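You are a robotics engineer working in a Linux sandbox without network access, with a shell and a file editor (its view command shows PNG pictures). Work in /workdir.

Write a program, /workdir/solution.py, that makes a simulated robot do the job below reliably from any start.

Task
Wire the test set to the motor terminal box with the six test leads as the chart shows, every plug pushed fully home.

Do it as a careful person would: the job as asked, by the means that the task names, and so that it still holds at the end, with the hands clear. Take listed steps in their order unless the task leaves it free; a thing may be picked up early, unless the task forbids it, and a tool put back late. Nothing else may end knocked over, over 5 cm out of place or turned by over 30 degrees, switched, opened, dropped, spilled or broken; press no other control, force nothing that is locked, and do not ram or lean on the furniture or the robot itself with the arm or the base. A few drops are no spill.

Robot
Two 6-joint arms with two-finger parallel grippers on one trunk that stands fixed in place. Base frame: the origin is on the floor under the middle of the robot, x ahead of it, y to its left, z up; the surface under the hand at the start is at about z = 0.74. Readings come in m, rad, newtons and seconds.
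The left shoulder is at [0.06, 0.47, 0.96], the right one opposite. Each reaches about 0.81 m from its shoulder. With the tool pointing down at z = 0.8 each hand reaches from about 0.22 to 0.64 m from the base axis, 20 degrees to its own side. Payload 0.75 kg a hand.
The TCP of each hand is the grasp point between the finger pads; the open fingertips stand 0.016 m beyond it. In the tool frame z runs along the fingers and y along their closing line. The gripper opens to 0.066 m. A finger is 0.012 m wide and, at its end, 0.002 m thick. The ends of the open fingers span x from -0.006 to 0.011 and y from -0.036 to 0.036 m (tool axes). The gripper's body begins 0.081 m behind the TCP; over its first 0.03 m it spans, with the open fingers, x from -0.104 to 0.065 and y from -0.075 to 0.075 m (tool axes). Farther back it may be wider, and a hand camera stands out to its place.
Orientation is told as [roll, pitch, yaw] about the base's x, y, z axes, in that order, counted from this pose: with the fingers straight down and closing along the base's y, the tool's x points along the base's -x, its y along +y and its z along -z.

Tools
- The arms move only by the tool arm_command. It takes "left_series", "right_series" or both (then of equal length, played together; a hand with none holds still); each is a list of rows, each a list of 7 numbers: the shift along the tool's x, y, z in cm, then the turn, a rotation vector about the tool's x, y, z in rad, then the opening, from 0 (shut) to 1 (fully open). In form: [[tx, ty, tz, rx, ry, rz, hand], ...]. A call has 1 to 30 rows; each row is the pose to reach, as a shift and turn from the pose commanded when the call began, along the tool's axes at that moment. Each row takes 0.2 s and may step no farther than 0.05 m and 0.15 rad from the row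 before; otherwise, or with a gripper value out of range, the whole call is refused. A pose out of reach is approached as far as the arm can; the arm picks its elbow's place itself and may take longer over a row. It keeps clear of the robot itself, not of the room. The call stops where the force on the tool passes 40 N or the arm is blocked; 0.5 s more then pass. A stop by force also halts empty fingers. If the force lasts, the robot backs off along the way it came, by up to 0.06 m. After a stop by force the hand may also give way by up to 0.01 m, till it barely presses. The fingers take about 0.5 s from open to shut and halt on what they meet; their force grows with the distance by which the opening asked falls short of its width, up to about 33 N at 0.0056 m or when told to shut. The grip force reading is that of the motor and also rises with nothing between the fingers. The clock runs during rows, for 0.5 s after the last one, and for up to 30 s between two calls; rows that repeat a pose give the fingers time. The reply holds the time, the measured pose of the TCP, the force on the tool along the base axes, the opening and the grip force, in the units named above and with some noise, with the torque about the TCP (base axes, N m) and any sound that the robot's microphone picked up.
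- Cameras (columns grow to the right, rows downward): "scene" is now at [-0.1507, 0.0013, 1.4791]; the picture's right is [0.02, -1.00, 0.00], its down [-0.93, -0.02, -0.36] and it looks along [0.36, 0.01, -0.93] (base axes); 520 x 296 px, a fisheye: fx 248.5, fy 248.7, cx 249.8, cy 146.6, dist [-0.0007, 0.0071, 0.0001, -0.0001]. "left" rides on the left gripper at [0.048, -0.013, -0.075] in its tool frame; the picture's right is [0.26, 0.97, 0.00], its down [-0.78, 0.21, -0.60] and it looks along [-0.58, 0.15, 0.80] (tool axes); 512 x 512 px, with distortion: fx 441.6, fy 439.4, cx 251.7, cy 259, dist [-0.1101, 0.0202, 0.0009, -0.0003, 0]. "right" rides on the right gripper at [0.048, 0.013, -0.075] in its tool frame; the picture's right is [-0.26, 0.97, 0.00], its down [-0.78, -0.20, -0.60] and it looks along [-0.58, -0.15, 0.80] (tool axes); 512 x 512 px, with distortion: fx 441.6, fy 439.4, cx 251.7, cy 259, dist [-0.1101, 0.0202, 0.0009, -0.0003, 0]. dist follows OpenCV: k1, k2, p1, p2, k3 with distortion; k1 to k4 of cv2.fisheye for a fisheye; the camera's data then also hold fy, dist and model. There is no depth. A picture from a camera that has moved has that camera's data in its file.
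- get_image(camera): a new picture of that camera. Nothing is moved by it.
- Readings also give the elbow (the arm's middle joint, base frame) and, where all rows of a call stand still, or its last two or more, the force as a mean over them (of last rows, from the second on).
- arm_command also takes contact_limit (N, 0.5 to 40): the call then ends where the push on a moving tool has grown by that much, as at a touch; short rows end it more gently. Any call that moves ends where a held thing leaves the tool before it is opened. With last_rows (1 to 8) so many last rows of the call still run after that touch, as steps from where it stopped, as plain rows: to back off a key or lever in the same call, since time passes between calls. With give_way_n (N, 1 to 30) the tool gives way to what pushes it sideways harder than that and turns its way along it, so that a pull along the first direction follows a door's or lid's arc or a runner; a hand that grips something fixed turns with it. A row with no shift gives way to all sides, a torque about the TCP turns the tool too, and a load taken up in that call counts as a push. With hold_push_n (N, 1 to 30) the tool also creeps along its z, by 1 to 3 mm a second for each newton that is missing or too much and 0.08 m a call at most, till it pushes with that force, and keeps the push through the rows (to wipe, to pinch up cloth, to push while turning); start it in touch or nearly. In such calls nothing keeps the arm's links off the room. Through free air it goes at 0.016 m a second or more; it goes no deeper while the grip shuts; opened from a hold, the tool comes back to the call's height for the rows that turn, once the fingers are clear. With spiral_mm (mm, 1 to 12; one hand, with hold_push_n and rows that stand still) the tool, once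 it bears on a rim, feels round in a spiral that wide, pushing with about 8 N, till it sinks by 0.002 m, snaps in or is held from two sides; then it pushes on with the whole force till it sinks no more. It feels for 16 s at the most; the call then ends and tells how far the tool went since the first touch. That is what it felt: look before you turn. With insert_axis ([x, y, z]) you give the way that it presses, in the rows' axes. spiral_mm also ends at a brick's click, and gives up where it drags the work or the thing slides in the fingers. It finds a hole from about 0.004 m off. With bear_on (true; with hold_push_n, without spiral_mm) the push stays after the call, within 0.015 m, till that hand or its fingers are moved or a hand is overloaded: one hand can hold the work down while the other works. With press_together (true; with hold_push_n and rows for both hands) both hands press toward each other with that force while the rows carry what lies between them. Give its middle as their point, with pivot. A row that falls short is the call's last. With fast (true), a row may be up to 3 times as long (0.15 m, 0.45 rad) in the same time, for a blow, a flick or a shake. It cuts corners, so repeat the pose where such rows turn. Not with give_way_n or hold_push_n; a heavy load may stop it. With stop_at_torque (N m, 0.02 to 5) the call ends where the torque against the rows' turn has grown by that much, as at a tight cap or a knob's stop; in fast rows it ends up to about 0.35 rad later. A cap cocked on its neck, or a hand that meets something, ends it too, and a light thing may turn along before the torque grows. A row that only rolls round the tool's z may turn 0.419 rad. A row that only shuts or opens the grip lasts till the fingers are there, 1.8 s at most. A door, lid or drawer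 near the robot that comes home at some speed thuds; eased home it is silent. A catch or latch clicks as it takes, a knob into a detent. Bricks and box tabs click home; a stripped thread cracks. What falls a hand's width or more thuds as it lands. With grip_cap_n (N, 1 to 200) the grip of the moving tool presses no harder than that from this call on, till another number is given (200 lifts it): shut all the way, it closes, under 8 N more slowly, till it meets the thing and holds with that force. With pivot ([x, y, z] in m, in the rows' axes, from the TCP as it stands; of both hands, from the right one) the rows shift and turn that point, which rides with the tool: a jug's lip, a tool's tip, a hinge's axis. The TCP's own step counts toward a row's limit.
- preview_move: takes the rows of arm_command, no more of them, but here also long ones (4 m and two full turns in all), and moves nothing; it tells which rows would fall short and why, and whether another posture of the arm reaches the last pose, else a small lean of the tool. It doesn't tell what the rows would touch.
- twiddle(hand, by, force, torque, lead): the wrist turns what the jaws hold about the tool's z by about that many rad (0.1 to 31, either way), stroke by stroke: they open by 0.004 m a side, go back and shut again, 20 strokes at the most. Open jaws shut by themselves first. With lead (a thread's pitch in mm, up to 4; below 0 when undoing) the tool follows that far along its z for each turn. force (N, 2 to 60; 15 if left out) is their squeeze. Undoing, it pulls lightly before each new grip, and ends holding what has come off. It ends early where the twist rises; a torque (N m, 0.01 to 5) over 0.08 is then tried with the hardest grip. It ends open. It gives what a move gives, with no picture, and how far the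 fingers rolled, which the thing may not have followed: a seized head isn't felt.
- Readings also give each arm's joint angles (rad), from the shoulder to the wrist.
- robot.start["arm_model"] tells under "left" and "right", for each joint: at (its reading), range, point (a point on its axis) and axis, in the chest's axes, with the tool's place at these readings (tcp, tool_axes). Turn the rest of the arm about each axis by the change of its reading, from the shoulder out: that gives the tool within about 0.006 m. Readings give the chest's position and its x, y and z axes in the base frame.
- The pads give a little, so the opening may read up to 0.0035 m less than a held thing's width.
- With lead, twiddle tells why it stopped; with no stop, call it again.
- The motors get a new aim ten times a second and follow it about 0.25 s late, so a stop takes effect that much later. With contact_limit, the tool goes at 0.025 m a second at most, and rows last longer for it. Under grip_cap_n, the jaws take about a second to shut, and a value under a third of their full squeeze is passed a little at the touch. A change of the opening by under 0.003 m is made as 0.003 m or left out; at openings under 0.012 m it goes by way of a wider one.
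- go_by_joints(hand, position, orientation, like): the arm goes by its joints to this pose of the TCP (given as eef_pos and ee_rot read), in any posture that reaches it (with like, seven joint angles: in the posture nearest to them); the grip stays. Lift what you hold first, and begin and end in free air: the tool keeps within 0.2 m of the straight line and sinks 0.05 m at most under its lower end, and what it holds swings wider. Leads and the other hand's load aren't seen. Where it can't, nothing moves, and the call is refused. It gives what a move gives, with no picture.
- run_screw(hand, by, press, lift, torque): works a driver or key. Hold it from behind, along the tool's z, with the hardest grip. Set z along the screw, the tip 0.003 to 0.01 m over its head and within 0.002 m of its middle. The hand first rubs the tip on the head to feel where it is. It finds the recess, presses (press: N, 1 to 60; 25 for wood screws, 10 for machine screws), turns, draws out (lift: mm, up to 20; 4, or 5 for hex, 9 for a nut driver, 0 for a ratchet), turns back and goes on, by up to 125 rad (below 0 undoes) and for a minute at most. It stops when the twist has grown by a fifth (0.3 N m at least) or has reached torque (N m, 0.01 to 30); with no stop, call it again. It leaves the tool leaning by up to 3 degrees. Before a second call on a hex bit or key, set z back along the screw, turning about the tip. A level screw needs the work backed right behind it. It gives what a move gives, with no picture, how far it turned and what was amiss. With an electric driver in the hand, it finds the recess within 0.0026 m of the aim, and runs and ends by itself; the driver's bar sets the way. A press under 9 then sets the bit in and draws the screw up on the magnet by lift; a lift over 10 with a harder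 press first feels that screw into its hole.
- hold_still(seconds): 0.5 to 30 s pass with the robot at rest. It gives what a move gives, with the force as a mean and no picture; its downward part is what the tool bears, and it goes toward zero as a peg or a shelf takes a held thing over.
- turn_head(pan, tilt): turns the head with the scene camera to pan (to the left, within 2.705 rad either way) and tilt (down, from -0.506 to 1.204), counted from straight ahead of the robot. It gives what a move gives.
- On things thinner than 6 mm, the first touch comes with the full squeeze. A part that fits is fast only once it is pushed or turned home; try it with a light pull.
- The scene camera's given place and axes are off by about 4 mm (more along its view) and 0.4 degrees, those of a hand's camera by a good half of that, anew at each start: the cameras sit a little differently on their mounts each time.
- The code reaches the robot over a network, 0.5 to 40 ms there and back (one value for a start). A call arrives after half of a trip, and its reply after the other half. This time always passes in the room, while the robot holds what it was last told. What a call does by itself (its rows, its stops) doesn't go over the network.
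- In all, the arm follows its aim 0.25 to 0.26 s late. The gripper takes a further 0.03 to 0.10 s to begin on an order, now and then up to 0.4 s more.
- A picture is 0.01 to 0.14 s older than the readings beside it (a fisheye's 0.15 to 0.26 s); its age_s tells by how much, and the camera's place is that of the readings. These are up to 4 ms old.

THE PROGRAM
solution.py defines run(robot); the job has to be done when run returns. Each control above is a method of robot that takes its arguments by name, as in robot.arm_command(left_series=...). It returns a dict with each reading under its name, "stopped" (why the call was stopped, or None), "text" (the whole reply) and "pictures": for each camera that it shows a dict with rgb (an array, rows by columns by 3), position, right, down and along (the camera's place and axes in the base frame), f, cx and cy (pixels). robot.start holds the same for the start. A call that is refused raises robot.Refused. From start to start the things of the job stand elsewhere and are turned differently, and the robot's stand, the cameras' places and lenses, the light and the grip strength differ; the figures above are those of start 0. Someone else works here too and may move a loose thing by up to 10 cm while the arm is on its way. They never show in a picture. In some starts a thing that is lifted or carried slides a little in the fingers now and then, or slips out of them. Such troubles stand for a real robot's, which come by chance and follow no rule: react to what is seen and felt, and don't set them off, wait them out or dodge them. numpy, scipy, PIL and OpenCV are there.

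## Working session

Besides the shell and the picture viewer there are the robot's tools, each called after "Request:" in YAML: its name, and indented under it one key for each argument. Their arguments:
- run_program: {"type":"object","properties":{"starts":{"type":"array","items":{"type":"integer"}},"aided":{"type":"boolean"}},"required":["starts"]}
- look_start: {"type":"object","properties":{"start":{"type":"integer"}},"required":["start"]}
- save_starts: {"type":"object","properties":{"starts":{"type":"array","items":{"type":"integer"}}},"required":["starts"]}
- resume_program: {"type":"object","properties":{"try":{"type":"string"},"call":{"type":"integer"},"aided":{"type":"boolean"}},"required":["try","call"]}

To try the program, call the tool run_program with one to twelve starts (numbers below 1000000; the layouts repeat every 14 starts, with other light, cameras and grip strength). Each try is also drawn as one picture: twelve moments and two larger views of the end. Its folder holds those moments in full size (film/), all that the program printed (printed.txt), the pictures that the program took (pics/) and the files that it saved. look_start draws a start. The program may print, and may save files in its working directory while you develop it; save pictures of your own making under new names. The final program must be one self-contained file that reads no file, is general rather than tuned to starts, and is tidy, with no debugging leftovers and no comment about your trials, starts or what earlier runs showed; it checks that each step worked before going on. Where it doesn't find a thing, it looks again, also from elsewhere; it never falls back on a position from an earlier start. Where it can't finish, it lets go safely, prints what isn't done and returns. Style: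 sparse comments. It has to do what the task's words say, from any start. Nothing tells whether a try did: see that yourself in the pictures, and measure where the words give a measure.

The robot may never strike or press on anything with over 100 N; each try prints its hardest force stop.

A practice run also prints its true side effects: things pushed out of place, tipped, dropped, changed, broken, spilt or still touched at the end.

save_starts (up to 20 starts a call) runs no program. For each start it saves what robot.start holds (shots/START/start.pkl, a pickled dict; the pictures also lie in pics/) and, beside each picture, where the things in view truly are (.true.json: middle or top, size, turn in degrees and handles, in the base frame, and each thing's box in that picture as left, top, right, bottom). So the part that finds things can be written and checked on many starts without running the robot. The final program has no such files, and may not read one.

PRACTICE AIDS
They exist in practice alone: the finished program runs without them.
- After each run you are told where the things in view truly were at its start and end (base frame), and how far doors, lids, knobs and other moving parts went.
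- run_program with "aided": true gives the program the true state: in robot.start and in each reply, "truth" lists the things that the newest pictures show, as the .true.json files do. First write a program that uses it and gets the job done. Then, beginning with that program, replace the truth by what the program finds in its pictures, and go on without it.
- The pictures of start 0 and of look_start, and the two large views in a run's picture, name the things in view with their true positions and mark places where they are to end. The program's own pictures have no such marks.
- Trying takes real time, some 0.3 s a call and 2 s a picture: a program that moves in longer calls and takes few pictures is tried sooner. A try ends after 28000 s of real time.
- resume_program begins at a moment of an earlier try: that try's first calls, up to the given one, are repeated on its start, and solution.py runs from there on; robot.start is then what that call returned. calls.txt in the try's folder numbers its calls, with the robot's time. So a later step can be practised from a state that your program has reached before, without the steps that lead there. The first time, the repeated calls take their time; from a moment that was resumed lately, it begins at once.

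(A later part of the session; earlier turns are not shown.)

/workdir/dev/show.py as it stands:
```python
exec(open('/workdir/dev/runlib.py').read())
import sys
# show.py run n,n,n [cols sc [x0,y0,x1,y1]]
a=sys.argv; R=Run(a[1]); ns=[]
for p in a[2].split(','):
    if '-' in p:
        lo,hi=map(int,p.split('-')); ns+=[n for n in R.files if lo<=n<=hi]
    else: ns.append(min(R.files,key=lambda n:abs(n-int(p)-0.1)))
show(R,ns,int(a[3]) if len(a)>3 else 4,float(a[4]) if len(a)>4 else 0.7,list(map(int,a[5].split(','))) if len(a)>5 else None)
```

```bash
cd /workdir; cat src/g_job.py
```

```text
# ---------------------------------------------------------------- the job

CARRY, ALOFT = TABLE + 0.11, TABLE + 0.135
SHORT = 0.0015
SHOULDER = -BODY_HALF - 0.008
LEANS = (22, 30, 10, 36, 0)


class Job:
    """A socket is (panel, place), both counted from the left. A loose plug is (quality, pose, the view that showed it)."""

    def __init__(self, robot):
        self.robot = robot
        self.arms = [Arm(robot, name) for name in SIDE]
        self.panels = []
        self.board = None
        self.chart = {}
        self.loose = {colour: [] for colour in COLOURS}
        self.misses = dict.fromkeys(COLOURS, 0)
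        self.moves = dict.fromkeys(COLOURS, 0)
        self.wired = {}
        self.snapped = set()
        self.busy = None
        self.held = None
        self.colour = None
        self.origin = None

    # ------------------------------------------------------------ getting about

    @property
    def boxes(self):
        return [panel.pose for panel in self.panels]

    def seat(self, socket, depth=HOME):
        """The pose of a plug whose pin is this deep in a socket."""
        return self.panels[socket[0]].pose @ pose(SOCKETS[socket[1]] + (depth - PIN_END, 0, 0))

    def clearance(self, tool, opening, load=(), but=None):
        """How far the hand keeps from the boxes, their plugs, what stands behind and the robot's beam, and its body from the bench."""
        points = apply(tool, np.vstack([HAND, finger_points(opening), *load]))
        room = [box_distance(self.boxes, points), points[:len(HAND), 2].min() - TABLE - 0.01,
                np.maximum(points[:, 0] - BEAM_FRONT, points[:, 2] - BEAM_TOP).min()]
        plugs = [apply(self.seat(socket), SPINE) for socket in self.wired if socket != but]
        return min(room + [hand_distance(tool, opening, np.vstack(plugs)) - BODY_RADIUS] if plugs else room)

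    def usable(self, arm, tool, opening=NARROW, margin=0.004, elbow=0.65, but=None):
        return self.clearance(tool, opening, but=but) > margin and arm.posture(tool, elbow) is not None

    def ascent(self, arm, low, height, opening, load=()):
        """Two stops from a pose up to this height, as far along the fingers as there is room."""
        full = max(0, height - low[2, 3]) / max(0.6, -low[2, 2])
        least, ways = min(0.01, self.clearance(low, opening, load) - 0.002), []
        for along, back in ((full, 0), (0.04, 0), (0, 0), (0.02, 0.04), (0, 0.06)):
            first = backed(low, min(along, full))
            top = arm.drawn_in(lifted(first, height, min(back, full))) if full else low
            steps = (blend(A, B, share) for A, B in ((low, first), (first, top)) for share in (0.25, 0.5, 0.75, 1))
            fault = 2 * any(self.clearance(T, opening, load) < least for T in steps) + any(arm.posture(T, 0.45) is None for T in (first, top) if not np.allclose(T, low))
            ways.append((fault, [first, top]))
            if not fault:
                break
        return min(ways, key=lambda way: way[0])[1]

    def go(self, arm, *stops, **options):
        """Move; a hand that is held back gives way, so that a cable that it has caught goes slack."""
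        try:
            arm.move(*stops, **options)
        except Snag:
            eased = (shifted(arm.tool, arm.force * distance / (np.linalg.norm(arm.force) + 1)) for distance in (0.05, 0.03, 0.015))
            for T in itertools.islice((T for T in eased if T[2, 3] > TABLE + 0.03 and self.usable(arm, T, arm.opening, elbow=0.4)), 1):
                arm.move(T, step=0.015, learn=False)
            raise

    def rise(self, arm):
        if arm.tool[2, 3] < ALOFT - 0.015:
            self.go(arm, *self.ascent(arm, arm.tool, ALOFT, arm.opening), rest=0, learn=False, wary=True)

    def travel(self, arm, goal, opening=None, low=False):
        """Go up, across over the cables and down to a pose; or else straight and low."""
        if self.busy not in (None, arm):
            self.park(self.busy)
        self.busy = arm
        if opening and opening > arm.opening + 0.01:
            self.rise(arm)
        arm.expect(goal)
        floor, load = (ALOFT, ()) if self.held is None else (TABLE if low else CARRY, [apply(self.held, PIN[-16::4])])
        start, width = arm.tool, opening or arm.opening
        least = min(0.01, *(self.clearance(T, width, load) - 0.003 for T in (start, goal)))
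        up, down = (self.ascent(arm, T, floor, width, load) for T in (start, goal))
        for more, back in ((0, 0), (0, 0.03), (0.03, 0.05), (0.06, 0), (0.06, 0.08), (0.12, 0.03), (0.12, 0.12)):
            stops = [*up, *(arm.drawn_in(lifted(way[1], floor + more, back)) for way in (up, down)), *down[::-1], goal]
            stops = [T for T, last in zip(stops, [start] + stops) if not np.allclose(T, last)] or [goal]
            path = arm.route(stops, 0.02)
            if path and min(self.clearance(arm.forward(q)[0], width, load) for q in path) >= least:
                return self.go(arm, *stops, grip=opening and min(1.0, opening / JAW), wary=self.held is not None)
        raise Setback(f"no clear way to {goal[:3, 3].round(2)}")

    def park(self, arm):
        goal = pose((0.25, 0.40 * arm.side, 1.05), tool_axes(rad(20)))
        if arm.tool[2, 3] < ALOFT + 0.05:
            self.busy = arm
            self.travel(arm, shifted(goal, (0.03, -0.08 * arm.side, -0.07)), JAW)
        arm.move(goal, grip=1)
        if self.busy is arm:
            self.busy = None

    def look(self, arm, first=None, doubt=0.02):
        """A hand picture; where a panel shows, it also tells where the hand truly is."""
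        view = arm.look()
        ahead = apply(view.pose, (0, 0, 0.15))
        view.anchor = None
        tries = [(first, doubt)] if first and doubt < 0.02 else []
        tries += [(panel, 0.02 if arm.offsets else 0.06) for panel in sorted(self.panels, key=lambda p: (p is not first, np.linalg.norm(p.pose[:3, 3] - ahead)))]
        for panel, doubt in tries:
            T = panel.track(view, doubt)
            if T is not None:
                arm.correct(view, panel.pose @ inv(T))
                view.anchor = panel
                break
        return view

    # ------------------------------------------------------------ the boxes and the chart

    def find_boxes(self):
        for arm in self.arms:
            self.park(arm)
        for pan, tilt in ((0, 0.75), (0.15, 0.6), (-0.15, 0.9)):
            self.robot.turn_head(pan=pan, tilt=tilt)
            scene = View(self.robot.get_image(camera="scene")["pictures"]["scene"])
            boxes, self.board = spot_boxes(scene), spot_chart(scene)
            if boxes and self.board is not None:
                self.panels = [Panel(T) for T in boxes]
                return
        raise Setback("the two boxes and the chart were not found")

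    def learn_panels(self):
        sightings = []
        for arm, panel in zip(self.arms, self.panels):
            views, yaw = [], yaw_of(panel.pose)
            for distance, lean, aside in ((0.40, 20, 0), (0.45, 15, 0), (0.45, 15, 0.02), (0.45, 15, -0.02), (0.5, 5, 0), (0.48, 10, 0)):
                target = apply(panel.pose, (0, aside + np.clip((inv(panel.pose) @ panel.apparent)[1, 3], -0.06, 0.06), 0.005))
                arm.move(arm.aimed_at(target, distance, rad(lean), yaw - rad(10) * arm.side, (-0.015, 0, 0.016)))
                views.append(arm.look())
                if panel.learn(views[-1]):
                    break
            else:
                raise Setback("a socket panel could not be made out")
            for distance, lean, aside, swing in ((0.27, 20, -0.09, -15), (0.22, 25, 0.06, -20)):
                target = apply(panel.pose, (0, aside * arm.side, 0))
                arm.move(arm.aimed_at(target, distance, rad(lean), yaw + rad(swing) * arm.side))
                views.append(arm.look())
            mount, quality = fit_mount(views, arm.mount, arm.opening)
            dbg("mount", arm.name, quality, gap(arm.mount, mount) * 1e3)
            if quality > 0.6:
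                for view in views:
                    view.pose = view.pose @ inv(arm.mount) @ mount
                    hide_fingers(view, mount, arm.opening)
                arm.mount = mount
            sightings += views[-3:]
            self.park(arm)
        self.place_panels(sightings)

    def place_panels(self, views):
        """Put the panels where the hand cameras' places and their pictures agree best."""
        rough = np.array([[*p.pose[:2, 3], yaw_of(p.pose)] for p in self.panels])
        seen = [(view, [(k, T) for k, T in enumerate(p.track(view, 0.06) for p in self.panels) if T is not None]) for view in views]
        placed = lambda x: [flat(px, py, TABLE + SOCKET_HEIGHT, yaw) for px, py, yaw in x.reshape(2, 3)]

        def residuals(x):
            poses, parts = placed(x), [((x.reshape(2, 3) - rough) / (0.015, 0.01, 0.03)).ravel()]
            for view, found in seen:
                cameras = [poses[k] @ inv(T) for k, T in found]
                parts += [gap(view.pose, camera)[[0, 1, 5]] / (0.005, 0.005, 0.08) for camera in cameras]
                if len(cameras) == 2:
                    parts.append(gap(*cameras)[[0, 1, 5]] / (0.003, 0.003, 0.012))
            return np.concatenate(parts)

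        x = least_squares(residuals, rough.ravel(), loss="soft_l1", x_scale=0.01).x
        dbg("panels", rough.ravel(), x, [[k for k, _ in found] for _, found in seen], residuals(x))
        for panel, T in zip(self.panels, placed(x)):
            panel.pose = T

    def read_chart(self):
        """Match the chart's labels with those over the sockets."""
        shapes, seen = [label_shapes(panel) for panel in self.panels], {}
        arm = self.arms[int(self.board[1, 3] < 0)]
        for distance, aside, lean in ((0.62, -0.02, 42), (0.55, -0.1, 42), (0.55, 0.09, 42), (0.5, -0.13, 30), (0.5, 0.12, 30)):
            target = apply(self.board, (0, aside, 0))
            self.travel(arm, arm.aimed_at(target, distance, rad(lean), yaw_of(self.board) - rad(15) * arm.side, (-0.022, 0, 0.016)))
            rows = read_rows(self.look(arm), self.board, shapes)
            if rows:
                colours = tuple(rows[0])
                seen[colours] = np.maximum(seen.get(colours, 0), rows[1])
                self.chart = match_sockets(colours, seen[colours])
                dbg("== chart", self.chart)
                if self.chart:
                    return
        raise Setback("the chart could not be read")

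    # ------------------------------------------------------------ finding plugs

    def inspect(self, spot, distance, swing=0.0, panel=None):
        """Look down on a place of the bench."""
        target = np.array([*spot[:2], LYING])
        near = self.arms[int(target[1] < (0 if self.busy is None else -0.05 * self.busy.side))]
        for arm, lean, more in itertools.product([near] + self.arms, (0, 10, -10, 20, 30), (0, 0.03, 0.06, 0.1)):
            tool = arm.aimed_at(target, distance + more, rad(lean), swing - rad(15) * arm.side, (0.004, 0, 0.016))
            if tool[2, 3] > ALOFT - 0.01 and self.usable(arm, tool, JAW, 0.015, 0.55):
                self.travel(arm, tool, JAW)
                return self.look(arm, panel)
        raise Setback(f"no view of {target.round(2)}")

    def open_sockets(self, colour):
        return [socket for socket in self.chart[colour] if socket not in self.wired]

    def plugs(self, colour):
        """The loose plugs of a lead as last seen, the left one first."""
        return sorted((T for _, T, _ in self.loose[colour]), key=lambda T: -T[1, 3])

    def note_plugs(self, view, spot, size, colour, strict=True):
        """Tells whether all loose plugs of this lead are known now."""
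        seated = [view.pixels(self.seat(socket)[:3, 3]) for socket in self.chart[colour] if socket in self.wired]
        fresh = [(quality, T, view) for quality, T in find_plugs(view, self.boxes, spot, size, colour, strict)
                 if all(np.linalg.norm(view.pixels(T[:3, 3]) - uv) > 20 for uv in seated)]
        same = lambda one, other: np.linalg.norm(one[1][:2, 3] - other[1][:2, 3]) < 0.03
        older = [old for old in self.loose[colour] if not any(same(old, new) and new[0] > old[0] for new in fresh)]
        fresh = [new for new in fresh if not any(same(old, new) for old in older)]
        wanted = len(self.open_sockets(colour))
        self.loose[colour] = sorted(fresh + older, key=lambda plug: -plug[0])[:wanted]
        dbg("plugs", colour, [((T[:2, 3] * 1e3).round().tolist(), round(np.degrees(yaw_of(T))), round(q, 2)) for q, T, _ in self.loose[colour]])
        return len(self.loose[colour]) == wanted

    def sweep(self):
        for y in np.arange(0.525, -0.6, -0.15):
            with contextlib.suppress(Setback):
                view = self.inspect((0.44, y), 0.33)
                for colour in COLOURS:
                    self.note_plugs(view, (0.44, y), 0.4, colour)

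    def locate(self, colour):
        """Seek the loose plugs of this lead where they were, then ever farther off, and at last by a rough match."""
        guesses, last_seen, self.loose[colour] = [T[:2, 3] for T in self.plugs(colour)], self.loose[colour], []
        spots = [np.mean([other for other in guesses if np.linalg.norm(other - guess) < 0.1], 0) for guess in guesses]
        spots = [spot for k, spot in enumerate(spots) if k == 0 or not np.allclose(spot, spots[0])]
        grid = [np.array([x, y]) for k, x in enumerate((0.32, 0.42, 0.52)) for y in np.arange(-0.55 + 0.07 * (k % 2), 0.6, 0.14)]
        ends = spots + [self.seat(socket)[:2, 3] for socket in self.chart[colour] if socket in self.wired]
        grid.sort(key=lambda spot: min([np.linalg.norm(spot - end) for end in ends], default=0))
        looks = [(spot, distance, swing) for distance, swing in ((0.24, 0), (0.31, 0.45), (0.27, -0.45)) for spot in spots]
        for k, (spot, distance, swing) in enumerate(looks + [(spot, 0.3, 0) for spot in grid]):
            if self.loose[colour] and k >= len(looks) + 8:
                break
            if k < len(looks) and any(np.linalg.norm(T[:2, 3] - spot) < 0.02 for T in self.plugs(colour)):
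                continue
            with contextlib.suppress(Setback):
                if self.note_plugs(self.inspect(spot, distance, swing * np.sign(spot[1])), spot, 0.36, colour):
                    break
        for spot, distance, swing in looks:
            if not self.loose[colour]:
                with contextlib.suppress(Setback):
                    self.note_plugs(self.inspect(spot, distance, swing), spot, 0.15, colour, strict=False)
        if not self.loose[colour]:
            self.loose[colour] = last_seen
            raise Impasse(f"a {colour} plug was not found")

    def uncover(self, colour):
        """Fresh poses of this lead's loose plugs, which are first drawn from under any cable."""
        self.locate(colour)
        for _ in range(2 if self.misses[colour] % 4 < 2 else 0):
            under = [(T, view) for _, T, view in self.loose[colour] if buried(view, colour, T)]
< truncated lines 269-493 >
...ug sits in the fingers; tells the picture."""
        view = self.look(arm, panel, doubt)
        held = fit_held(view, arm.mount, arm.opening, self.colour, self.held, fresh) if arm.opening > 0.008 else None
        if held is None:
            raise Setback(f"the {self.colour} plug is no longer seen in the fingers")
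        self.held = held
        return view

    def put_down(self, arm, place, grip, low=False):
        axes = (place @ grip)[:3, :3]
        tool = pose(place[:3, 3] - axes @ self.held[:3, 3], axes)
        self.travel(arm, shifted(tool, (0, 0, 0.025)), low=low)
        self.look(arm)
        tips = np.vstack([finger_corners(side, arm.opening)[:4] for side in (1, -1)])
        sink = apply(tool, np.vstack([tips, apply(self.held, BODY)]))[:, 2].min() - TABLE
        arm.move(shifted(tool, (0, 0, -sink - 0.001)), step=0.008, learn=False)
        self.leave(arm)

    def leave(self, arm):
        self.let_go(arm)
        arm.move(backed(arm.tool, 0.012), step=0.012, rest=0, learn=False)
        arm.move(*self.ascent(arm, arm.tool, TABLE + 0.065, 0.05), grip=0.05 / JAW, step=0.012, rest=0, learn=False)

    def let_go(self, arm):
        self.loose[self.colour].insert(0, (1.0, level(arm.tool @ self.held), None))
        self.held = None
        arm.set_grip(NARROW)

    def refuges(self, here):
        """Places for a plug after a setback; first one inside the lead that it lay by, whose cable may have caught it."""
        places = [flat(x, here[1, 3], LYING, yaw) for x in (0.35, 0.39, 0.43) for yaw in (0, yaw_of(here))]
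        if self.origin is None:
            return places
        for path in self.lead_paths():
            if np.linalg.norm(path[:, :2] - self.origin[:2, 3], axis=1).min() < 0.05:
                inward = np.array([0.46, path[:, 1].mean()]) - self.origin[:2, 3]
                spots = [self.origin[:2, 3] + inward * min(1, far / np.linalg.norm(inward)) for far in (0.05, 0.03, 0.015)]
                places = [flat(*spot, LYING, yaw) for spot in spots for yaw in (yaw_of(self.origin), 0)] + places
                break
        return places + [self.origin]

    def recover(self, colour, setback):
        """After a setback: lay down what is held and get the hand up."""
        dbg("!! setback", setback)
        self.misses[colour] += 1
        arm = self.busy
        if self.held is not None and arm.opening > SHUT:
            with contextlib.suppress(Setback):
                here = arm.tool @ self.held
                if box_distance(self.boxes, apply(here, PIN)) < 0.03 and here[2, 3] > LYING + 0.02:
                    arm.move(shifted(arm.tool, -0.03 * here[:3, 0]), step=0.012)
                grip = upright(inv(self.held))
                place = next((T for T in self.refuges(here) if self.can_take(arm, T, grip, -0.1)), None)
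                if place is not None:
                    self.put_down(arm, place, grip, isinstance(setback, Snag))
        if self.held is not None:
            self.let_go(arm)
        if arm is not None:
            with contextlib.suppress(Setback):
                self.rise(arm)

    # ------------------------------------------------------------ plugging in

    def lined_up(self, arm, socket, depth):
        """The tool pose that has the held plug's pin this deep in a socket."""
        grip = upright(inv(self.held))
        roll = self.socket_roll(arm, socket, grip, False)
        if roll is None:
            raise Setback(f"the {self.colour} plug sits askew in the fingers")
        return self.seat(socket, depth) @ nudge([0, 0, 0, roll, 0, 0]) @ grip

    def pin_tip(self, arm, socket, doubt=0.004):
        """Where the held pin's tip is, counted from the mouth of a socket; None if the panel is not made out."""
        panel = self.panels[socket[0]]
        view = self.watch(arm, panel, doubt)
        tip = apply(inv(self.seat(socket, PIN_END)) @ view.pose @ inv(arm.mount) @ self.held, (PIN_END, 0, 0))
        dbg("tip", tip * 1e3, arm.force, view.anchor is panel)
        return tip if view.anchor is panel else None

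    def enter(self, arm, socket, aside):
        """Steer the pin into its socket by sight, and the last bit by feel; tells whether it is in."""
        def step(place, push=(0, 0, 0), learn=True):
            arm.creep(pose(apply(mouth, place) - axes @ apply(self.held, (PIN_END, 0, 0)), axes), mouth[:3, :3] @ push, learn)
            return self.pin_tip(arm, socket)

        arm.move(self.lined_up(arm, socket, -0.026), step=0.012)
        at = self.pin_tip(arm, socket, 0.01)
        mouth, axes = self.seat(socket, PIN_END), self.lined_up(arm, socket, 0)[:3, :3]
        for depth in (-0.018, -0.011, -0.005, -0.001):
            at = None if at is None else step(aside + (depth, 0, 0))
        for tries in range(8):
            if at is None or at[0] > 0.0035 or np.linalg.norm((aside - at)[1:]) > 0.005:
                break
            miss = (aside - at) * (0, 1, 1)
            beyond = miss * min(1, 0.0004 * tries / (np.linalg.norm(miss) + 1e-6))
            at = step(aside + beyond + (at[0] + 0.002, 0, 0), 800 * beyond + (1.5 + 0.4 * tries, 0, 0), False)
        return at is not None and at[0] > 0.0035 and np.linalg.norm(at[1:]) < 0.0025

    def plug_in(self, arm, socket):
        arm.snapped = False
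        self.travel(arm, shifted(self.lined_up(arm, socket, -0.045), (0, 0, 0.012)))
        for rise in (0.03, 0.06, None):
            if self.pin_tip(arm, socket, 0.02) is not None:
                break
            if rise is None:
                raise Setback("the panel is hidden")
            arm.move(shifted(self.lined_up(arm, socket, -0.045 - rise), (0, 0, rise)), step=0.02)
        for aside in 0.0013 * np.array([(0, 0, 0), (0, 0, 1), (0, 0, -1), (0, 1, 0), (0, -1, 0)]):
            if self.enter(arm, socket, aside):
                self.misses[self.colour] = 0
                return self.seat_fully(arm, socket)
        raise Setback(f"the {self.colour} plug did not find its socket")

    def push_home(self, arm, socket):
        """Push straight, ever harder, till the plug snaps in. The hand keeps its bearing, so that the pin does not jam."""
        seat, axes = self.seat(socket, 0), arm.tool[:3, :3]
        for force in (7, 13, 18, 22, 25, 28, 31, 34):
            plug = arm.tool @ self.held
            depth = (inv(seat) @ plug)[0, 3]
            if depth < 0.001:
                raise Setback(f"the {self.colour} plug came out of its socket")
            if arm.snapped or depth > HOME + 0.004 or arm.opening < SHUT:
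                break
            goal = pose(plug[:3, 3] + seat[:3, 0] * np.clip(HOME - depth, 0, 0.003) - axes @ self.held[:3, 3], axes)
            arm.creep(goal, seat[:3, 0] * force, learn=False)
            self.look(arm, self.panels[socket[0]], 0.004)
            dbg("push", force, (inv(seat) @ arm.tool @ self.held)[0, 3] * 1e3, arm.force)
        arm.creep(arm.tool, learn=False)
        if arm.snapped:
            self.snapped.add(socket)

    def is_home(self, socket, depth):
        return socket in self.snapped and depth is not None and depth > HOME - SHORT

    def comb(self, arm, socket, way):
        """Stroke the panel on both sides of a plug, upward (1) or downward (-1), to free a cable that it pinches."""
        mouth = arm.tool @ inv(upright(inv(self.seat(socket, PIN_END)) @ arm.tool))
        for lean in (35, 30, 25):
            axes = mouth[:3, :3] @ tool_axes(rad(lean))
            tip = axes @ (finger_corners(1, 0)[2] * (1, 0, 1))
            stroke = [pose(apply(mouth, (x, 0, way * z)) - tip, axes)
                      for x, z in ((-0.014, -0.02), (-0.003, -0.02), (0, -0.016), (0, -0.004), (0, 0.008), (0, 0.02), (0, 0.02), (-0.014, 0.02))]
            if all(arm.posture(T, 0.4) is not None for T in stroke):
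                arm.move(*stroke[:2], grip=0.02 / JAW, step=0.008, learn=False)
                for k, T in enumerate(stroke[2:-1]):
                    self.look(arm, self.panels[socket[0]], 0.004)
                    arm.creep(T, mouth[:3, :3] @ (2, 0, way * k), learn=False)
                    dbg("comb", apply(inv(mouth), arm.tool[:3, 3] + tip) * 1e3, arm.force)
                return arm.move(stroke[-1], step=0.008, learn=False)

    def seat_fully(self, arm, socket):
        """Push the held plug home and let go. Without a snap it is taken afresh, unless twice seen to be right in."""
        depths = []
        for way in (0, None) if socket in self.snapped else (0, -1, 1, None):
            self.push_home(arm, socket)
            arm.set_grip(NARROW)
            self.held, self.wired[socket] = None, self.colour
            depth = seated_depth(self.look(arm, self.panels[socket[0]]), self.colour, self.seat(socket))
            depths.append(depth or 0)
            if sum(seen > HOME - SHORT / 3 for seen in depths) > 1:
                self.snapped.add(socket)
            dbg("== seated", self.colour, socket, socket in self.snapped, depth)
            if depth is None or self.is_home(socket, depth) or way is None:
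                break
            grip = next((grip for server, grip in self.seated_grips(socket) if server is arm), None)
            if grip is None:
                break
            if way and depth < HOME - SHORT:
                self.comb(arm, socket, way)
            self.take_seated(arm, socket, grip, depth)
        arm.move(backed(arm.tool, 0.05), step=0.015, rest=0, learn=False)
        if depth is None:
            self.verify(socket)

    def seated_grips(self, socket):
        return [(arm, nudge([0, 0, 0, self.socket_roll(arm, socket, grip), 0, 0]) @ grip) for arm, grip in self.servers(self.wired[socket], socket)]

    def take_seated(self, arm, socket, grip, depth):
        """Take a plug in its socket close behind its body, so that it cannot slide in the fingers when pushed."""
        tool = self.seat(socket, min(depth, HOME)) @ shifted(grip, (SHOULDER - apply(grip, PAD)[0], 0, 0))
        arm.snapped = False
        for distance in (0.012, 0):
            arm.move(backed(tool, distance), grip=NARROW / JAW, step=0.008)
            self.look(arm, self.panels[socket[0]])
        arm.creep(tool)
        arm.set_grip(0, 3)
        if not SHUT < arm.opening < 0.0155:
            arm.set_grip(NARROW)
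            raise Setback(f"the fingers did not close on the seated {self.wired[socket]} plug")
        self.colour, self.held, self.origin = self.wired.pop(socket), inv(arm.tool) @ self.seat(socket, depth), None

    def depth_from_above(self, socket):
        """The deepest that a socket's plug is seen to sit, or None if it isn't seen."""
        panel, depths = self.panels[socket[0]], []
        for swing in (0, 0.4, -0.4):
            view = self.inspect(apply(self.seat(socket), (0.005, 0, 0)), 0.24, swing, panel)
            depth = seated_depth(view, self.wired[socket], self.seat(socket)) if view.anchor is panel else None
            depths += [] if depth is None else [depth]
            if depths and depths[0] > HOME - SHORT / 2:
                break
        dbg("== check", self.wired[socket], socket, np.array(depths) * 1e3)
        return np.median(depths) if depths else None

    def verify(self, socket):
        """Tells whether this socket's plug is home. If not, it is pushed in again, or noted as loose."""
        colour, panel, depth = self.wired[socket], self.panels[socket[0]], self.depth_from_above(socket)
        if self.is_home(socket, depth):
            return True
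        for arm, grip in self.seated_grips(socket)[:1]:
            self.travel(arm, backed(self.seat(socket) @ grip, 0.03), NARROW)
            closer = seated_depth(self.look(arm, panel), colour, self.seat(socket))
            if depth is None and closer is None:
                del self.wired[socket]
                self.snapped.discard(socket)
                self.loose[colour].insert(0, (1.0, level(self.seat(socket, -0.02)), None))
                raise Setback(f"the {colour} plug is not in its socket")
            if depth is None and self.is_home(socket, closer):
                return True
            self.take_seated(arm, socket, grip, depth if closer is None else closer)
            self.seat_fully(arm, socket)
        return False

    def confirm(self, socket):
        colour = self.wired[socket]
        try:
            return self.verify(socket)
        except Setback as setback:
            self.recover(colour, setback)
            return False

    # ------------------------------------------------------------ the whole

    def hindrance(self, colour):
        """Leads that lie in the middle, and that will cover few others, come first."""
        middle = np.mean([box[1, 3] for box in self.boxes]) / 2
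        return 0.04 * len(self.covered(colour)) + abs(np.mean([T[1, 3] for T in self.plugs(colour)] or [1]) - middle)

    def connect(self, colour):
        self.make_way(colour)
        for _ in range(10):
            if self.open_sockets(colour):
                try:
                    self.advance(colour)
                except Setback as setback:
                    self.recover(colour, setback)
                    if isinstance(setback, Impasse):
                        break

    def review(self):
        """Plug in again what has been pulled out, before more leads can cover it."""
        wired = dict(self.wired)
        for k in sorted({socket[0] for socket in wired}):
            with contextlib.suppress(Setback):
                view = self.inspect(apply(self.panels[k].pose, (-0.015, 0, 0)), 0.33, 0, self.panels[k])
                for socket, colour in wired.items():
                    if socket[0] == k and seated_depth(view, colour, self.seat(socket)) is None:
                        self.confirm(socket)
        for colour in sorted({colour for socket, colour in wired.items() if socket not in self.wired}):
            self.connect(colour)

    def wire(self):
        """Tells the sockets whose plug was seen to be home at the end."""
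        self.find_boxes()
        self.learn_panels()
        self.read_chart()
        self.sweep()
        for _ in range(4):
            waiting = [colour for colour in COLOURS if self.open_sockets(colour)]
            while waiting:
                self.review()
                waiting.sort(key=self.hindrance)
                self.connect(waiting.pop(0))
            home = [socket for socket in sorted(self.wired) if self.confirm(socket)]
            dbg("== home", len(home))
            if len(home) == 2 * len(COLOURS):
                break
        return home


def run(robot):
    job = Job(robot)
    try:
        home = job.wire()
        for colour, sockets in job.chart.items():
            if not set(sockets) <= set(home):
                print(f"Not done: the {colour} lead is not fully home at both ends.")
    except Setback as setback:
        print(f"Not done: {setback}.")
    for arm in job.arms:
        with contextlib.suppress(Setback):
            job.park(arm)
```

```bash
cd /workdir; sed -n 265,497p src/g_job.py
```

```text
        """Fresh poses of this lead's loose plugs, which are first drawn from under any cable."""
        self.locate(colour)
        for _ in range(2 if self.misses[colour] % 4 < 2 else 0):
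            under = [(T, view) for _, T, view in self.loose[colour] if buried(view, colour, T)]
            if not under or not self.pull_free(colour, *under[0]):
                break
            self.locate(colour)
        return self.plugs(colour)

    # ------------------------------------------------------------ choosing what to do

    def socket_roll(self, arm, socket, grip, strict=True):
        """The least roll about the pin with which this arm serves a socket, or None."""
        choices = [(0, 0.9), (8, 0.9), (16, 0.9), (16, 0.7), (22, 0.7)] + ([] if strict else [(22, 0.5), (30, 0.5), (-10, 0.5)])
        for roll, elbow in choices:
            rolled = nudge([0, 0, 0, -rad(roll) * arm.side, 0, 0]) @ grip
            if all(self.usable(arm, self.seat(socket, depth) @ rolled, 0.013, 0.001, elbow, socket) for depth in (0.018, -0.035)):
                return -rad(roll) * arm.side
        return None

    def can_take(self, arm, plug, grip, spare=0.0):
        tool = level(plug) @ grip
        return self.usable(arm, tool, elbow=0.62 + spare) and self.usable(arm, backed(tool, 0.04), elbow=0.5)

    def grips(self, colour, leans):
        """Leans and places along the body to take a plug by; after a miss, others come first."""
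        misses = self.misses[colour]
        places = np.roll([0, -0.007, 0.003], -(misses // 2))
        return [(rad(lean), along) for along in places for lean in np.roll(leans, -2 * misses)]

    def servers(self, colour, socket):
        """Arms and grips that serve a socket; first those that still do if the plug tilts a little."""
        ways = []
        for lean, along in self.grips(colour, (30, 24, 18, 35, 13)):
            for arm in sorted(self.arms, key=lambda arm: -arm.side * self.seat(socket)[1, 3]):
                if self.socket_roll(arm, socket, grip_on_bench(lean, along)) is not None:
                    tight = any(self.socket_roll(arm, socket, grip_on_bench(lean + tilt, along), False) is None for tilt in (0.08, -0.08))
                    ways.append((tight, arm, grip_on_bench(lean, along)))
        return [way[1:] for way in sorted(ways, key=lambda way: way[0])]

    def ways_to_take(self, plug, places):
        """Arms and grips that take a lying plug at these leans and places along it."""
        grips = (grip_on_bench(lean, along, backwards, rad(roll))
                 for roll in (0, 15, -15, 28, -28) for backwards in (False, True) for lean, along in places)
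        return ((arm, grip) for grip in grips for arm in sorted(self.arms, key=lambda arm: -arm.side * plug[1, 3]) if self.can_take(arm, plug, grip))

    def takers(self, colour, plug):
        """A few arms and grips that lift this plug at all: by its body or, where that keeps failing, by its tail."""
        body = self.grips(colour, LEANS)
        tail = [(rad(lean), along) for along in np.roll([-0.025, -0.038, -0.05], -(self.misses[colour] // 4)) for lean in LEANS]
        for places in (tail, body) if self.stuck(colour) else (body, tail):
            ways = list(itertools.islice(self.ways_to_take(plug, places), 8))
            if ways:
                return ways
        raise Impasse(f"the {colour} plug is out of reach")

    def stuck(self, colour):
        return self.misses[colour] % 4 == 3

    def lead_paths(self, coming=None):
        return [slung(*map(self.seat, self.chart[colour])) for colour in COLOURS if colour == coming or not self.open_sockets(colour)]

    def other_end(self, colour, plug):
        ends = [self.seat(socket) for socket in self.chart[colour] if socket in self.wired] or self.plugs(colour)
        return next((T for T in ends if T is not plug), None)

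    def lay_elsewhere(self, colour, plug, goal, servers=(), coming=None):
        """Lay a plug on a free place near the goal, best one from which a server can take it."""
        takers, other, paths = self.takers(colour, plug), self.other_end(colour, plug), self.lead_paths(coming)
        clutter = clutter_map(self.inspect(goal, 0.3), self.boxes, goal, 0.4)
        footprint, places = block((-0.035, 0.035), (-0.02, 0.02), (0, 0)), []
        for x, y, yaw in itertools.product(np.arange(0.33, 0.46, 0.02), goal[1] + np.arange(-0.12, 0.121, 0.015), rad([0, -20, 20, -40, 40, -60, 60, -90, 90])):
            T = flat(x, y, LYING, yaw)
            cost = 3 * clutter(apply(T, footprint)).mean() + 3 * abs(x - goal[0]) + 4 * abs(y - goal[1]) + 0.3 * yaw ** 2
            cost += sum(cover(T, path) for path in paths) + (np.linalg.norm(T[:2, 3] - plug[:2, 3]) < 0.025)
            if other is not None:
                cost += 12 * max(0, cable_needed(T, other) - CABLE + 0.02) + 0.2 * hairpin(T, other)
                cost += 10 * max(0, 0.07 - (y - other[1, 3]) * np.sign(plug[1, 3] - other[1, 3])) * (len(self.loose[colour]) > 1)
            places.append((cost, T))
        best = (np.inf, None)
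        for cost, T in sorted(places, key=lambda place: place[0]):
            if cost > best[0]:
                break
            way = next((way for way in takers if self.can_take(way[0], T, way[1])), None)
            if way:
                rests = [T, T @ flat(0.012, 0.012, 0, 0.35), T @ flat(0.012, -0.012, 0, -0.35)] if servers else []
                cost += sum(0.25 for rest in rests if not any(self.can_take(arm, rest, grip) for arm, grip in servers[:4]))
                best = min(best, (cost, (*way, T)), key=lambda choice: choice[0])
        if best[1] is None:
            raise Setback(f"no place to lay the {colour} plug")
        arm, grip, place = best[1]
        dbg("== lay", colour, arm.name, plug[:2, 3], round(np.degrees(yaw_of(plug))), "to", place[:2, 3], round(np.degrees(yaw_of(place))), best[0])
        self.pick(arm, colour, plug, grip)
        self.put_down(arm, place, grip)
        self.misses[colour] = 0

    def covered(self, colour):
        """The loose plugs of other leads that this lead would lie over."""
        path = slung(*map(self.seat, self.chart[colour]))
        return [(other, T) for other in COLOURS if other != colour for T in self.plugs(other) if cover(T, path) > 0]

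    def make_way(self, colour):
        """Move aside what this lead would cover."""
        for other in [other for other, _ in self.covered(colour)]:
            for _ in range(3):
                try:
                    self.uncover(other)
                    for plug in [T for name, T in self.covered(colour) if name == other][:1]:
                        self.lay_elsewhere(other, plug, (plug[0, 3] - 0.05, plug[1, 3]), coming=colour)
                    break
                except Setback as setback:
                    self.recover(other, setback)
                    if isinstance(setback, Impasse):
                        break

    def advance(self, colour):
        """Bring one plug of this lead a step further. Its left end stays the left one, so that the cable gets no coil."""
        plugs, sockets = self.uncover(colour), self.open_sockets(colour)
        across = [self.seat(socket)[1, 3] for socket in sockets]
        if len(plugs) == 2:
            faults = [max(0, side * (other[1, 3] - y) + 0.025) + max(0, cable_needed(self.seat(socket), other) - CABLE)
                      + 0.03 * (cover(other, slung(*map(self.seat, sockets))[len(SPINE) * k:][:len(SPINE)]) > 0)
                      for k, (side, other, socket, y) in enumerate(zip((1, -1), plugs[::-1], sockets, across))]
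            ready = [k for k in np.argsort(faults) if faults[k] < 0.015 + 0.02 * self.moves[colour] ** 2]
            pairs = [(plugs[k], sockets[k]) for k in ready]
            leader = int(plugs[0][1, 3] + plugs[1][1, 3] > sum(across))
            side, behind = 1 - 2 * leader, 1 - leader
            if min(faults) > 0.015 and plugs[0][1, 3] - plugs[1][1, 3] > 0.23 and not self.misses[colour]:
                self.moves[colour] = 0
                return self.lay_elsewhere(colour, plugs[behind], (0.38, plugs[leader][1, 3] - side * 0.1), self.servers(colour, sockets[behind]))
        else:
            pairs = [(plugs[0], min(sockets, key=lambda socket: abs(self.seat(socket)[1, 3] - plugs[0][1, 3])))]
        for plug, socket in pairs:
            for arm, grip in self.servers(colour, socket):
                if not self.stuck(colour) and self.can_take(arm, plug, grip):
                    dbg("== direct", colour, arm.name, plug[:2, 3], round(np.degrees(yaw_of(plug))), socket)
                    self.pick(arm, colour, plug, grip)
                    return self.plug_in(arm, socket)
        plug, socket = pairs[0] if pairs else (plugs[leader], sockets[leader])
        y = np.clip(self.seat(socket)[1, 3], -0.02, 0.02)
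        if pairs:
            y = np.median([y, plug[1, 3], self.seat(socket)[1, 3]])
        else:
            y = np.clip(side * max(side * y, side * across[behind] + 0.05), plugs[behind][1, 3] - 0.3, plugs[behind][1, 3] + 0.3)
        for other in plugs:
            beside_box = other is not plug and other[0, 3] > 0.5
            if beside_box and not self.misses[colour] and cable_needed(flat(0.35, y, LYING, 0), other) > CABLE - 0.02:
                return self.lay_elsewhere(colour, other, (0.4, other[1, 3]))
        self.lay_elsewhere(colour, plug, (0.35, y), self.servers(colour, socket))
        self.moves[colour] += 1

    # ------------------------------------------------------------ taking and laying down

    def line_up(self, arm, colour, plug, grip):
        """Bring the fingers close over a lying plug, following it if it has moved; tells the pose to take it in."""
        self.travel(arm, backed(level(plug) @ grip, 0.04), NARROW)
        for look in range(5):
            seen = refit_lying(self.look(arm), self.boxes, colour, plug, 0.65 if look else 0.5)
            if seen is None and not look and not self.misses[colour]:
                raise Setback(f"the {colour} plug is not where it was")
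            moved, plug = (0, plug) if seen is None else (np.linalg.norm(seen[:2, 3] - plug[:2, 3]), seen)
            dbg("hover", plug[:3, 3] * 1e3, np.degrees(yaw_of(plug)), moved)
            tool = level(plug) @ grip
            off = (inv(tool) @ arm.tool)[:3, 3]
            if self.clearance(tool, NARROW) < 0 or moved > 0.01 and not self.can_take(arm, plug, grip, -0.1):
                raise Setback(f"the {colour} plug cannot be taken that way")
            if np.linalg.norm(off[:2]) < 0.003 and off[2] > -0.026:
                break
            if moved > 0.025:
                self.travel(arm, backed(tool, 0.04))
            else:
                over = backed(tool, 0.018 if max(moved, np.linalg.norm(off[:2])) < 0.01 else 0.04)
                arm.move(over, step=0.015)
                if arm.distance_from(over) > 0.012:
                    raise Snag(f"the {arm.name} hand met something over the {colour} plug")
        return tool

    def seize(self, arm, colour, plug, grip):
        """Close the fingers on a lying plug. After a miss they come down a little aside, to get past a cable that lies close."""
        aside = (0, 0.0035, -0.0035, 0)[self.misses[colour] % 4]
        tool = self.line_up(arm, colour, plug, pose((0, aside, 0)) @ grip)
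        for sink in (0.002, 0.0055, 0.009):
            height = arm.tool[2, 3]
            arm.move(shifted(tool, (0, 0, -sink)), step=0.008, learn=False)
            dbg("landed", gap(tool, arm.tool)[:3] * 1e3)
            if arm.tool[2, 3] > min(height - 0.0015, tool[2, 3] - sink + 0.003):
                break
        if arm.tool[2, 3] > tool[2, 3] + 0.007:
            raise Setback(f"the fingers did not get down beside the {colour} plug")
        arm.creep(arm.tool, learn=False)
        arm.set_grip(0, 3)
        if not (SHUT if by_tail(grip) else 0.009) < arm.opening < 0.0142:
            arm.set_grip(NARROW)
            raise Setback(f"the fingers did not close on the {colour} plug alone")
        self.colour, self.held, self.origin = colour, inv(upright(grip)), level(tool @ inv(grip))
        self.loose[colour] = [known for known in self.loose[colour] if known[1] is not plug]
        return tool

    def pick(self, arm, colour, plug, grip):
        """Lift a plug, first drawing its pin from under any cable."""
        tool = self.seize(arm, colour, plug, grip)
        low = backed(tool, 0.008)
        drawn = shifted(low, -0.025 * self.origin[:3, 0])
        if by_tail(grip) or not self.usable(arm, drawn, arm.opening, min(0.01, self.clearance(low, arm.opening) - 0.002), 0.55):
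            drawn = low
        self.go(arm, low, drawn, backed(drawn, 0.007), self.ascent(arm, drawn, tool[2, 3] + 0.045, arm.opening)[1], step=0.012, wary=True)
        if not by_tail(grip) and fouled(self.watch(arm, fresh=True), arm.mount, colour, self.held):
            raise Snag(f"another cable came up with the {colour} plug")

    def pull_free(self, colour, plug, view):
        """Draw a plug by its tail, low over the bench, from under a cable; tells whether there was a way."""
        def cables(first, last, aside):
            return round(40 * cable_share(view, [colour], plug, (first, last), aside))

        places = sorted((-0.026, -0.034, -0.042, -0.05), key=lambda along: cables(along - 0.01, along + 0.008, 0.014))
        far = min((0.04, 0.05, 0.03, 0.06), key=lambda far: cables(-0.02 - far, 0.02 - far, 0.006))
        for along in places[self.misses[colour] % 2:]:
            for arm, grip in self.ways_to_take(plug, [(rad(lean), along) for lean in LEANS]):
                if self.can_take(arm, plug @ pose((-far, 0, 0)), grip):
                    dbg("== pull", colour, arm.name, plug[:2, 3], round(np.degrees(yaw_of(plug))), along, far)
                    tool = self.seize(arm, colour, plug, grip)
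                    drawn = shifted(tool, -far * self.origin[:3, 0])
                    arm.move(backed(tool, 0.008), backed(drawn, 0.008), drawn, step=0.012, learn=False)
                    self.leave(arm)
                    return True
        return False

    def watch(self, arm, panel=None, doubt=0.02, fresh=False):
        """See how the plug sits in the fingers; tells the picture."""
        view = self.look(arm, panel, doubt)
        held = fit_held(view, arm.mount, arm.opening, self.colour, self.held, fresh) if arm.opening > 0.008 else None
        if held is None:
            raise Setback(f"the {self.colour} plug is no longer seen in the fingers")
```

```bash
cd /workdir; grep -n "==\|!!" runs/033_start298/log.txt | cut -c1-200; python dev/show.py 033_start298 900,946,976,1104,1371,1500,1576,1601,1651,1960 4 0.7
```

```text
57:[22] == chart None
64:[24] == chart None
72:[26] == chart {'red': [(0, 0), (1, 1)], 'yellow': [(0, 1), (1, 0)], 'blue': [(0, 2), (1, 3)], 'green': [(0, 3), (1, 2)], 'white': [(0, 4), (1, 5)], 'black': [(0, 5), (1, 4)]}
195:[47] == lay yellow right [ 0.364 -0.045] 37 to [0.33 0.03] 20 0.4059
271:[79] == direct black left [0.409 0.029] 21 (0, 5)
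331:[106] !! setback the black plug sits askew in the fingers
376:[126] == direct black left [0.3618 0.1541] -15 (0, 5)
480:[172] == seated black (0, 5) True 0.01795
494:[177] == direct black right [ 0.427 -0.041] -7 (1, 4)
598:[224] == seated black (1, 4) True 0.01747
640:[243] == lay yellow right [0.352  0.0081] 122 to [0.35   0.1099] 20 0.1299
736:[290] == direct yellow right [ 0.406 -0.097] 0 (1, 0)
848:[340] == seated yellow (1, 0) True 0.01782
864:[347] == direct yellow left [0.3486 0.1174] 29 (0, 1)
975:[396] == seated yellow (0, 1) True 0.01694
996:[405] == check yellow (1, 0) [17.2]
1003:[407] == direct red left [0.443 0.192] -35 (1, 1)
1111:[455] == seated red (1, 1) True 0.017
1123:[460] == direct red left [0.485 0.25 ] -2 (0, 0)
1237:[511] == seated red (0, 0) True 0.01765
1254:[518] == check red (0, 0) [17.3]
1264:[522] == check yellow (1, 0) [17.1]
1279:[528] == lay green right [ 0.365 -0.188] 23 to [0.33   0.0339] 20 0.2386
1365:[568] == direct green right [ 0.395 -0.246] -22 (1, 2)
1473:[618] == seated green (1, 2) True 0.01786
1486:[623] == direct green left [0.3294 0.0377] 38 (0, 3)
1627:[687] == seated green (0, 3) False 0.01638
1646:[698] == seated green (0, 3) True 0.01611
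1663:[705] == check red (0, 0) [17.3]
1674:[709] == check yellow (1, 0) [17.2]
1685:[713] == lay white left [0.583 0.439] -31 to [0.41  0.454] 0 0.1614
1755:[748] == lay white left [0.5422 0.3879] -27 to [0.45   0.1559] 0 1.413
1842:[790] == lay white left [0.4162 0.4559] 5 to [0.39   0.3083] 20 0.2579
1971:[849] == direct white left [0.396 0.33 ] -32 (0, 4)
2096:[900] == seated white (0, 4) True 0.01672
2117:[909] == lay white left [0.468 0.148] -14 to [ 0.35 -0.05] -40 0.4415
2198:[947] == direct white right [ 0.3817 -0.0415] -37 (1, 5)
2265:[976] !! setback the right hand met something
2302:[994] == direct white right [ 0.4156 -0.0144] -22 (1, 5)
2561:[1104] == seated white (1, 5) False 0.005597
2572:[1111] !! setback the fingers did not close on the seated white plug
2595:[1121] == check red (0, 0) [17.1]
2607:[1125] == check yellow (1, 0) [17.1]
2627:[1133] == check white (1, 5) []
2632:[1135] !! setback the white plug is not in its socket
2645:[1141] == lay white right [ 0.5249 -0.1103] -30 to [ 0.35   -0.1103] -40 0.2934
2652:[1143] !! setback the white plug cannot be taken that way
2669:[1151] == lay white right [ 0.5249 -0.1123] -30 to [ 0.37   -0.1123] -40 0.3304
2676:[1153] !! setback the white plug cannot be taken that way
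2693:[1161] == lay white right [ 0.5249 -0.1123] -30 to [ 0.37   -0.1123] -40 0.3304
2732:[1177] !! setback the right hand met something
2778:[1195] == lay white right [ 0.5003 -0.0856] -5 to [ 0.35   -0.0856] -40 0.2916
2834:[1219] !! setback the right hand met something
2879:[1236] == direct white right [ 0.4749 -0.0319] 8 (1, 5)
2918:[1246] !! setback the white plug cannot be taken that way
2985:[1277] == lay white right [ 0.486 -0.038] 29 to [ 0.35  -0.038] -40 0.3261
3086:[1318] == direct white right [ 0.3557 -0.0349] -44 (1, 5)
3234:[1371] == seated white (1, 5) True 0.01752
3253:[1380] == lay blue left [0.497 0.445] 22 to [0.45  0.238] 20 0.89
3328:[1417] == direct blue left [0.499 0.493] 30 (0, 2)
3435:[1466] == seated blue (0, 2) True 0.01661
3447:[1471] == direct blue left [0.4492 0.2387] 7 (1, 3)
4112:[1576] == seated blue (1, 3) False 0.01438
4365:[1601] == seated blue (1, 3) False 0.0138
4582:[1626] == seated blue (1, 3) False 0.01327
4810:[1651] == seated blue (1, 3) False 0.01449
4821:[1656] == check red (0, 0) [17.]
4834:[1662] == check yellow (0, 1) [16.  16.  16.1]
4839:[1664] == check blue (0, 2) [16.8]
4852:[1670] == check green (0, 3) [15.5 15.8 15.7]
4857:[1672] == check white (0, 4) [16.6]
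4862:[1674] == check black (0, 5) [17.]
4867:[1676] == check yellow (1, 0) [17.4]
4872:[1678] == check red (1, 1) [17.5]
4877:[1680] == check green (1, 2) [18.3]
4892:[1687] == check blue (1, 3) [15.2 14.4 14.6]
5075:[1714] == seated blue (1, 3) False 0.01713
5187:[1733] == seated blue (1, 3) True 0.01662
5198:[1738] == check black (1, 4) [17.2]
5211:[1744] == check white (1, 5) [16.2 18.  16.8]
5212:[1744] == home 11
5221:[1748] == check red (0, 0) [17.]
5234:[1754] == check yellow (0, 1) [15.9 16.  16. ]
5239:[1756] == check blue (0, 2) [16.7]
5252:[1762] == check green (0, 3) [15.6 15.8 15.7]
5257:[1764] == check white (0, 4) [16.5]
5262:[1766] == check black (0, 5) [17.1]
5267:[1768] == check yellow (1, 0) [17.4]
5272:[1770] == check red (1, 1) [17.4]
5277:[1772] == check green (1, 2) [18.8]
5292:[1779] == check blue (1, 3) [15.4 15.  15. ]
5464:[1806] == seated blue (1, 3) True 0.01646
5475:[1811] == check black (1, 4) [17.3]
5488:[1817] == check white (1, 5) [16.  18.7 16.8]
5489:[1817] == home 11
5498:[1821] == check red (0, 0) [17.]
5511:[1827] == check yellow (0, 1) [16. 16. 16.]
5516:[1829] == check blue (0, 2) [16.8]
5529:[1835] == check green (0, 3) [15.6 15.7 15.7]
5534:[1837] == check white (0, 4) [16.6]
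5539:[1839] == check black (0, 5) [17.1]
5544:[1841] == check yellow (1, 0) [17.3]
5549:[1843] == check red (1, 1) [17.5]
5554:[1845] == check green (1, 2) [19.1]
5569:[1852] == check blue (1, 3) [15.3 14.8 14.9]
5741:[1879] == seated blue (1, 3) True 0.01624
5752:[1884] == check black (1, 4) [17.1]
5765:[1890] == check white (1, 5) [16.1 18.8 16.6]
5766:[1890] == home 11
5775:[1894] == check red (0, 0) [17.1]
5788:[1900] == check yellow (0, 1) [16.  16.  16.1]
5793:[1902] == check blue (0, 2) [16.7]
5806:[1908] == check green (0, 3) [15.7 15.8 15.7]
5811:[1910] == check white (0, 4) [16.5]
5816:[1912] == check black (0, 5) [17.1]
5821:[1914] == check yellow (1, 0) [17.3]
5826:[1916] == check red (1, 1) [17.3]
5831:[1918] == check green (1, 2) [19.4]
5846:[1925] == check blue (1, 3) [15.8 15.1 15.2]
5974:[1952] == seated blue (1, 3) True 0.01667
5985:[1957] == check black (1, 4) [17.2]
5998:[1963] == check white (1, 5) [16.2 15.4 16.8]
5999:[1963] == home 11
6006:[1966] == time 5280 {'arm_command': 4335, 'turn_head': 1, 'get_image': 458}
```

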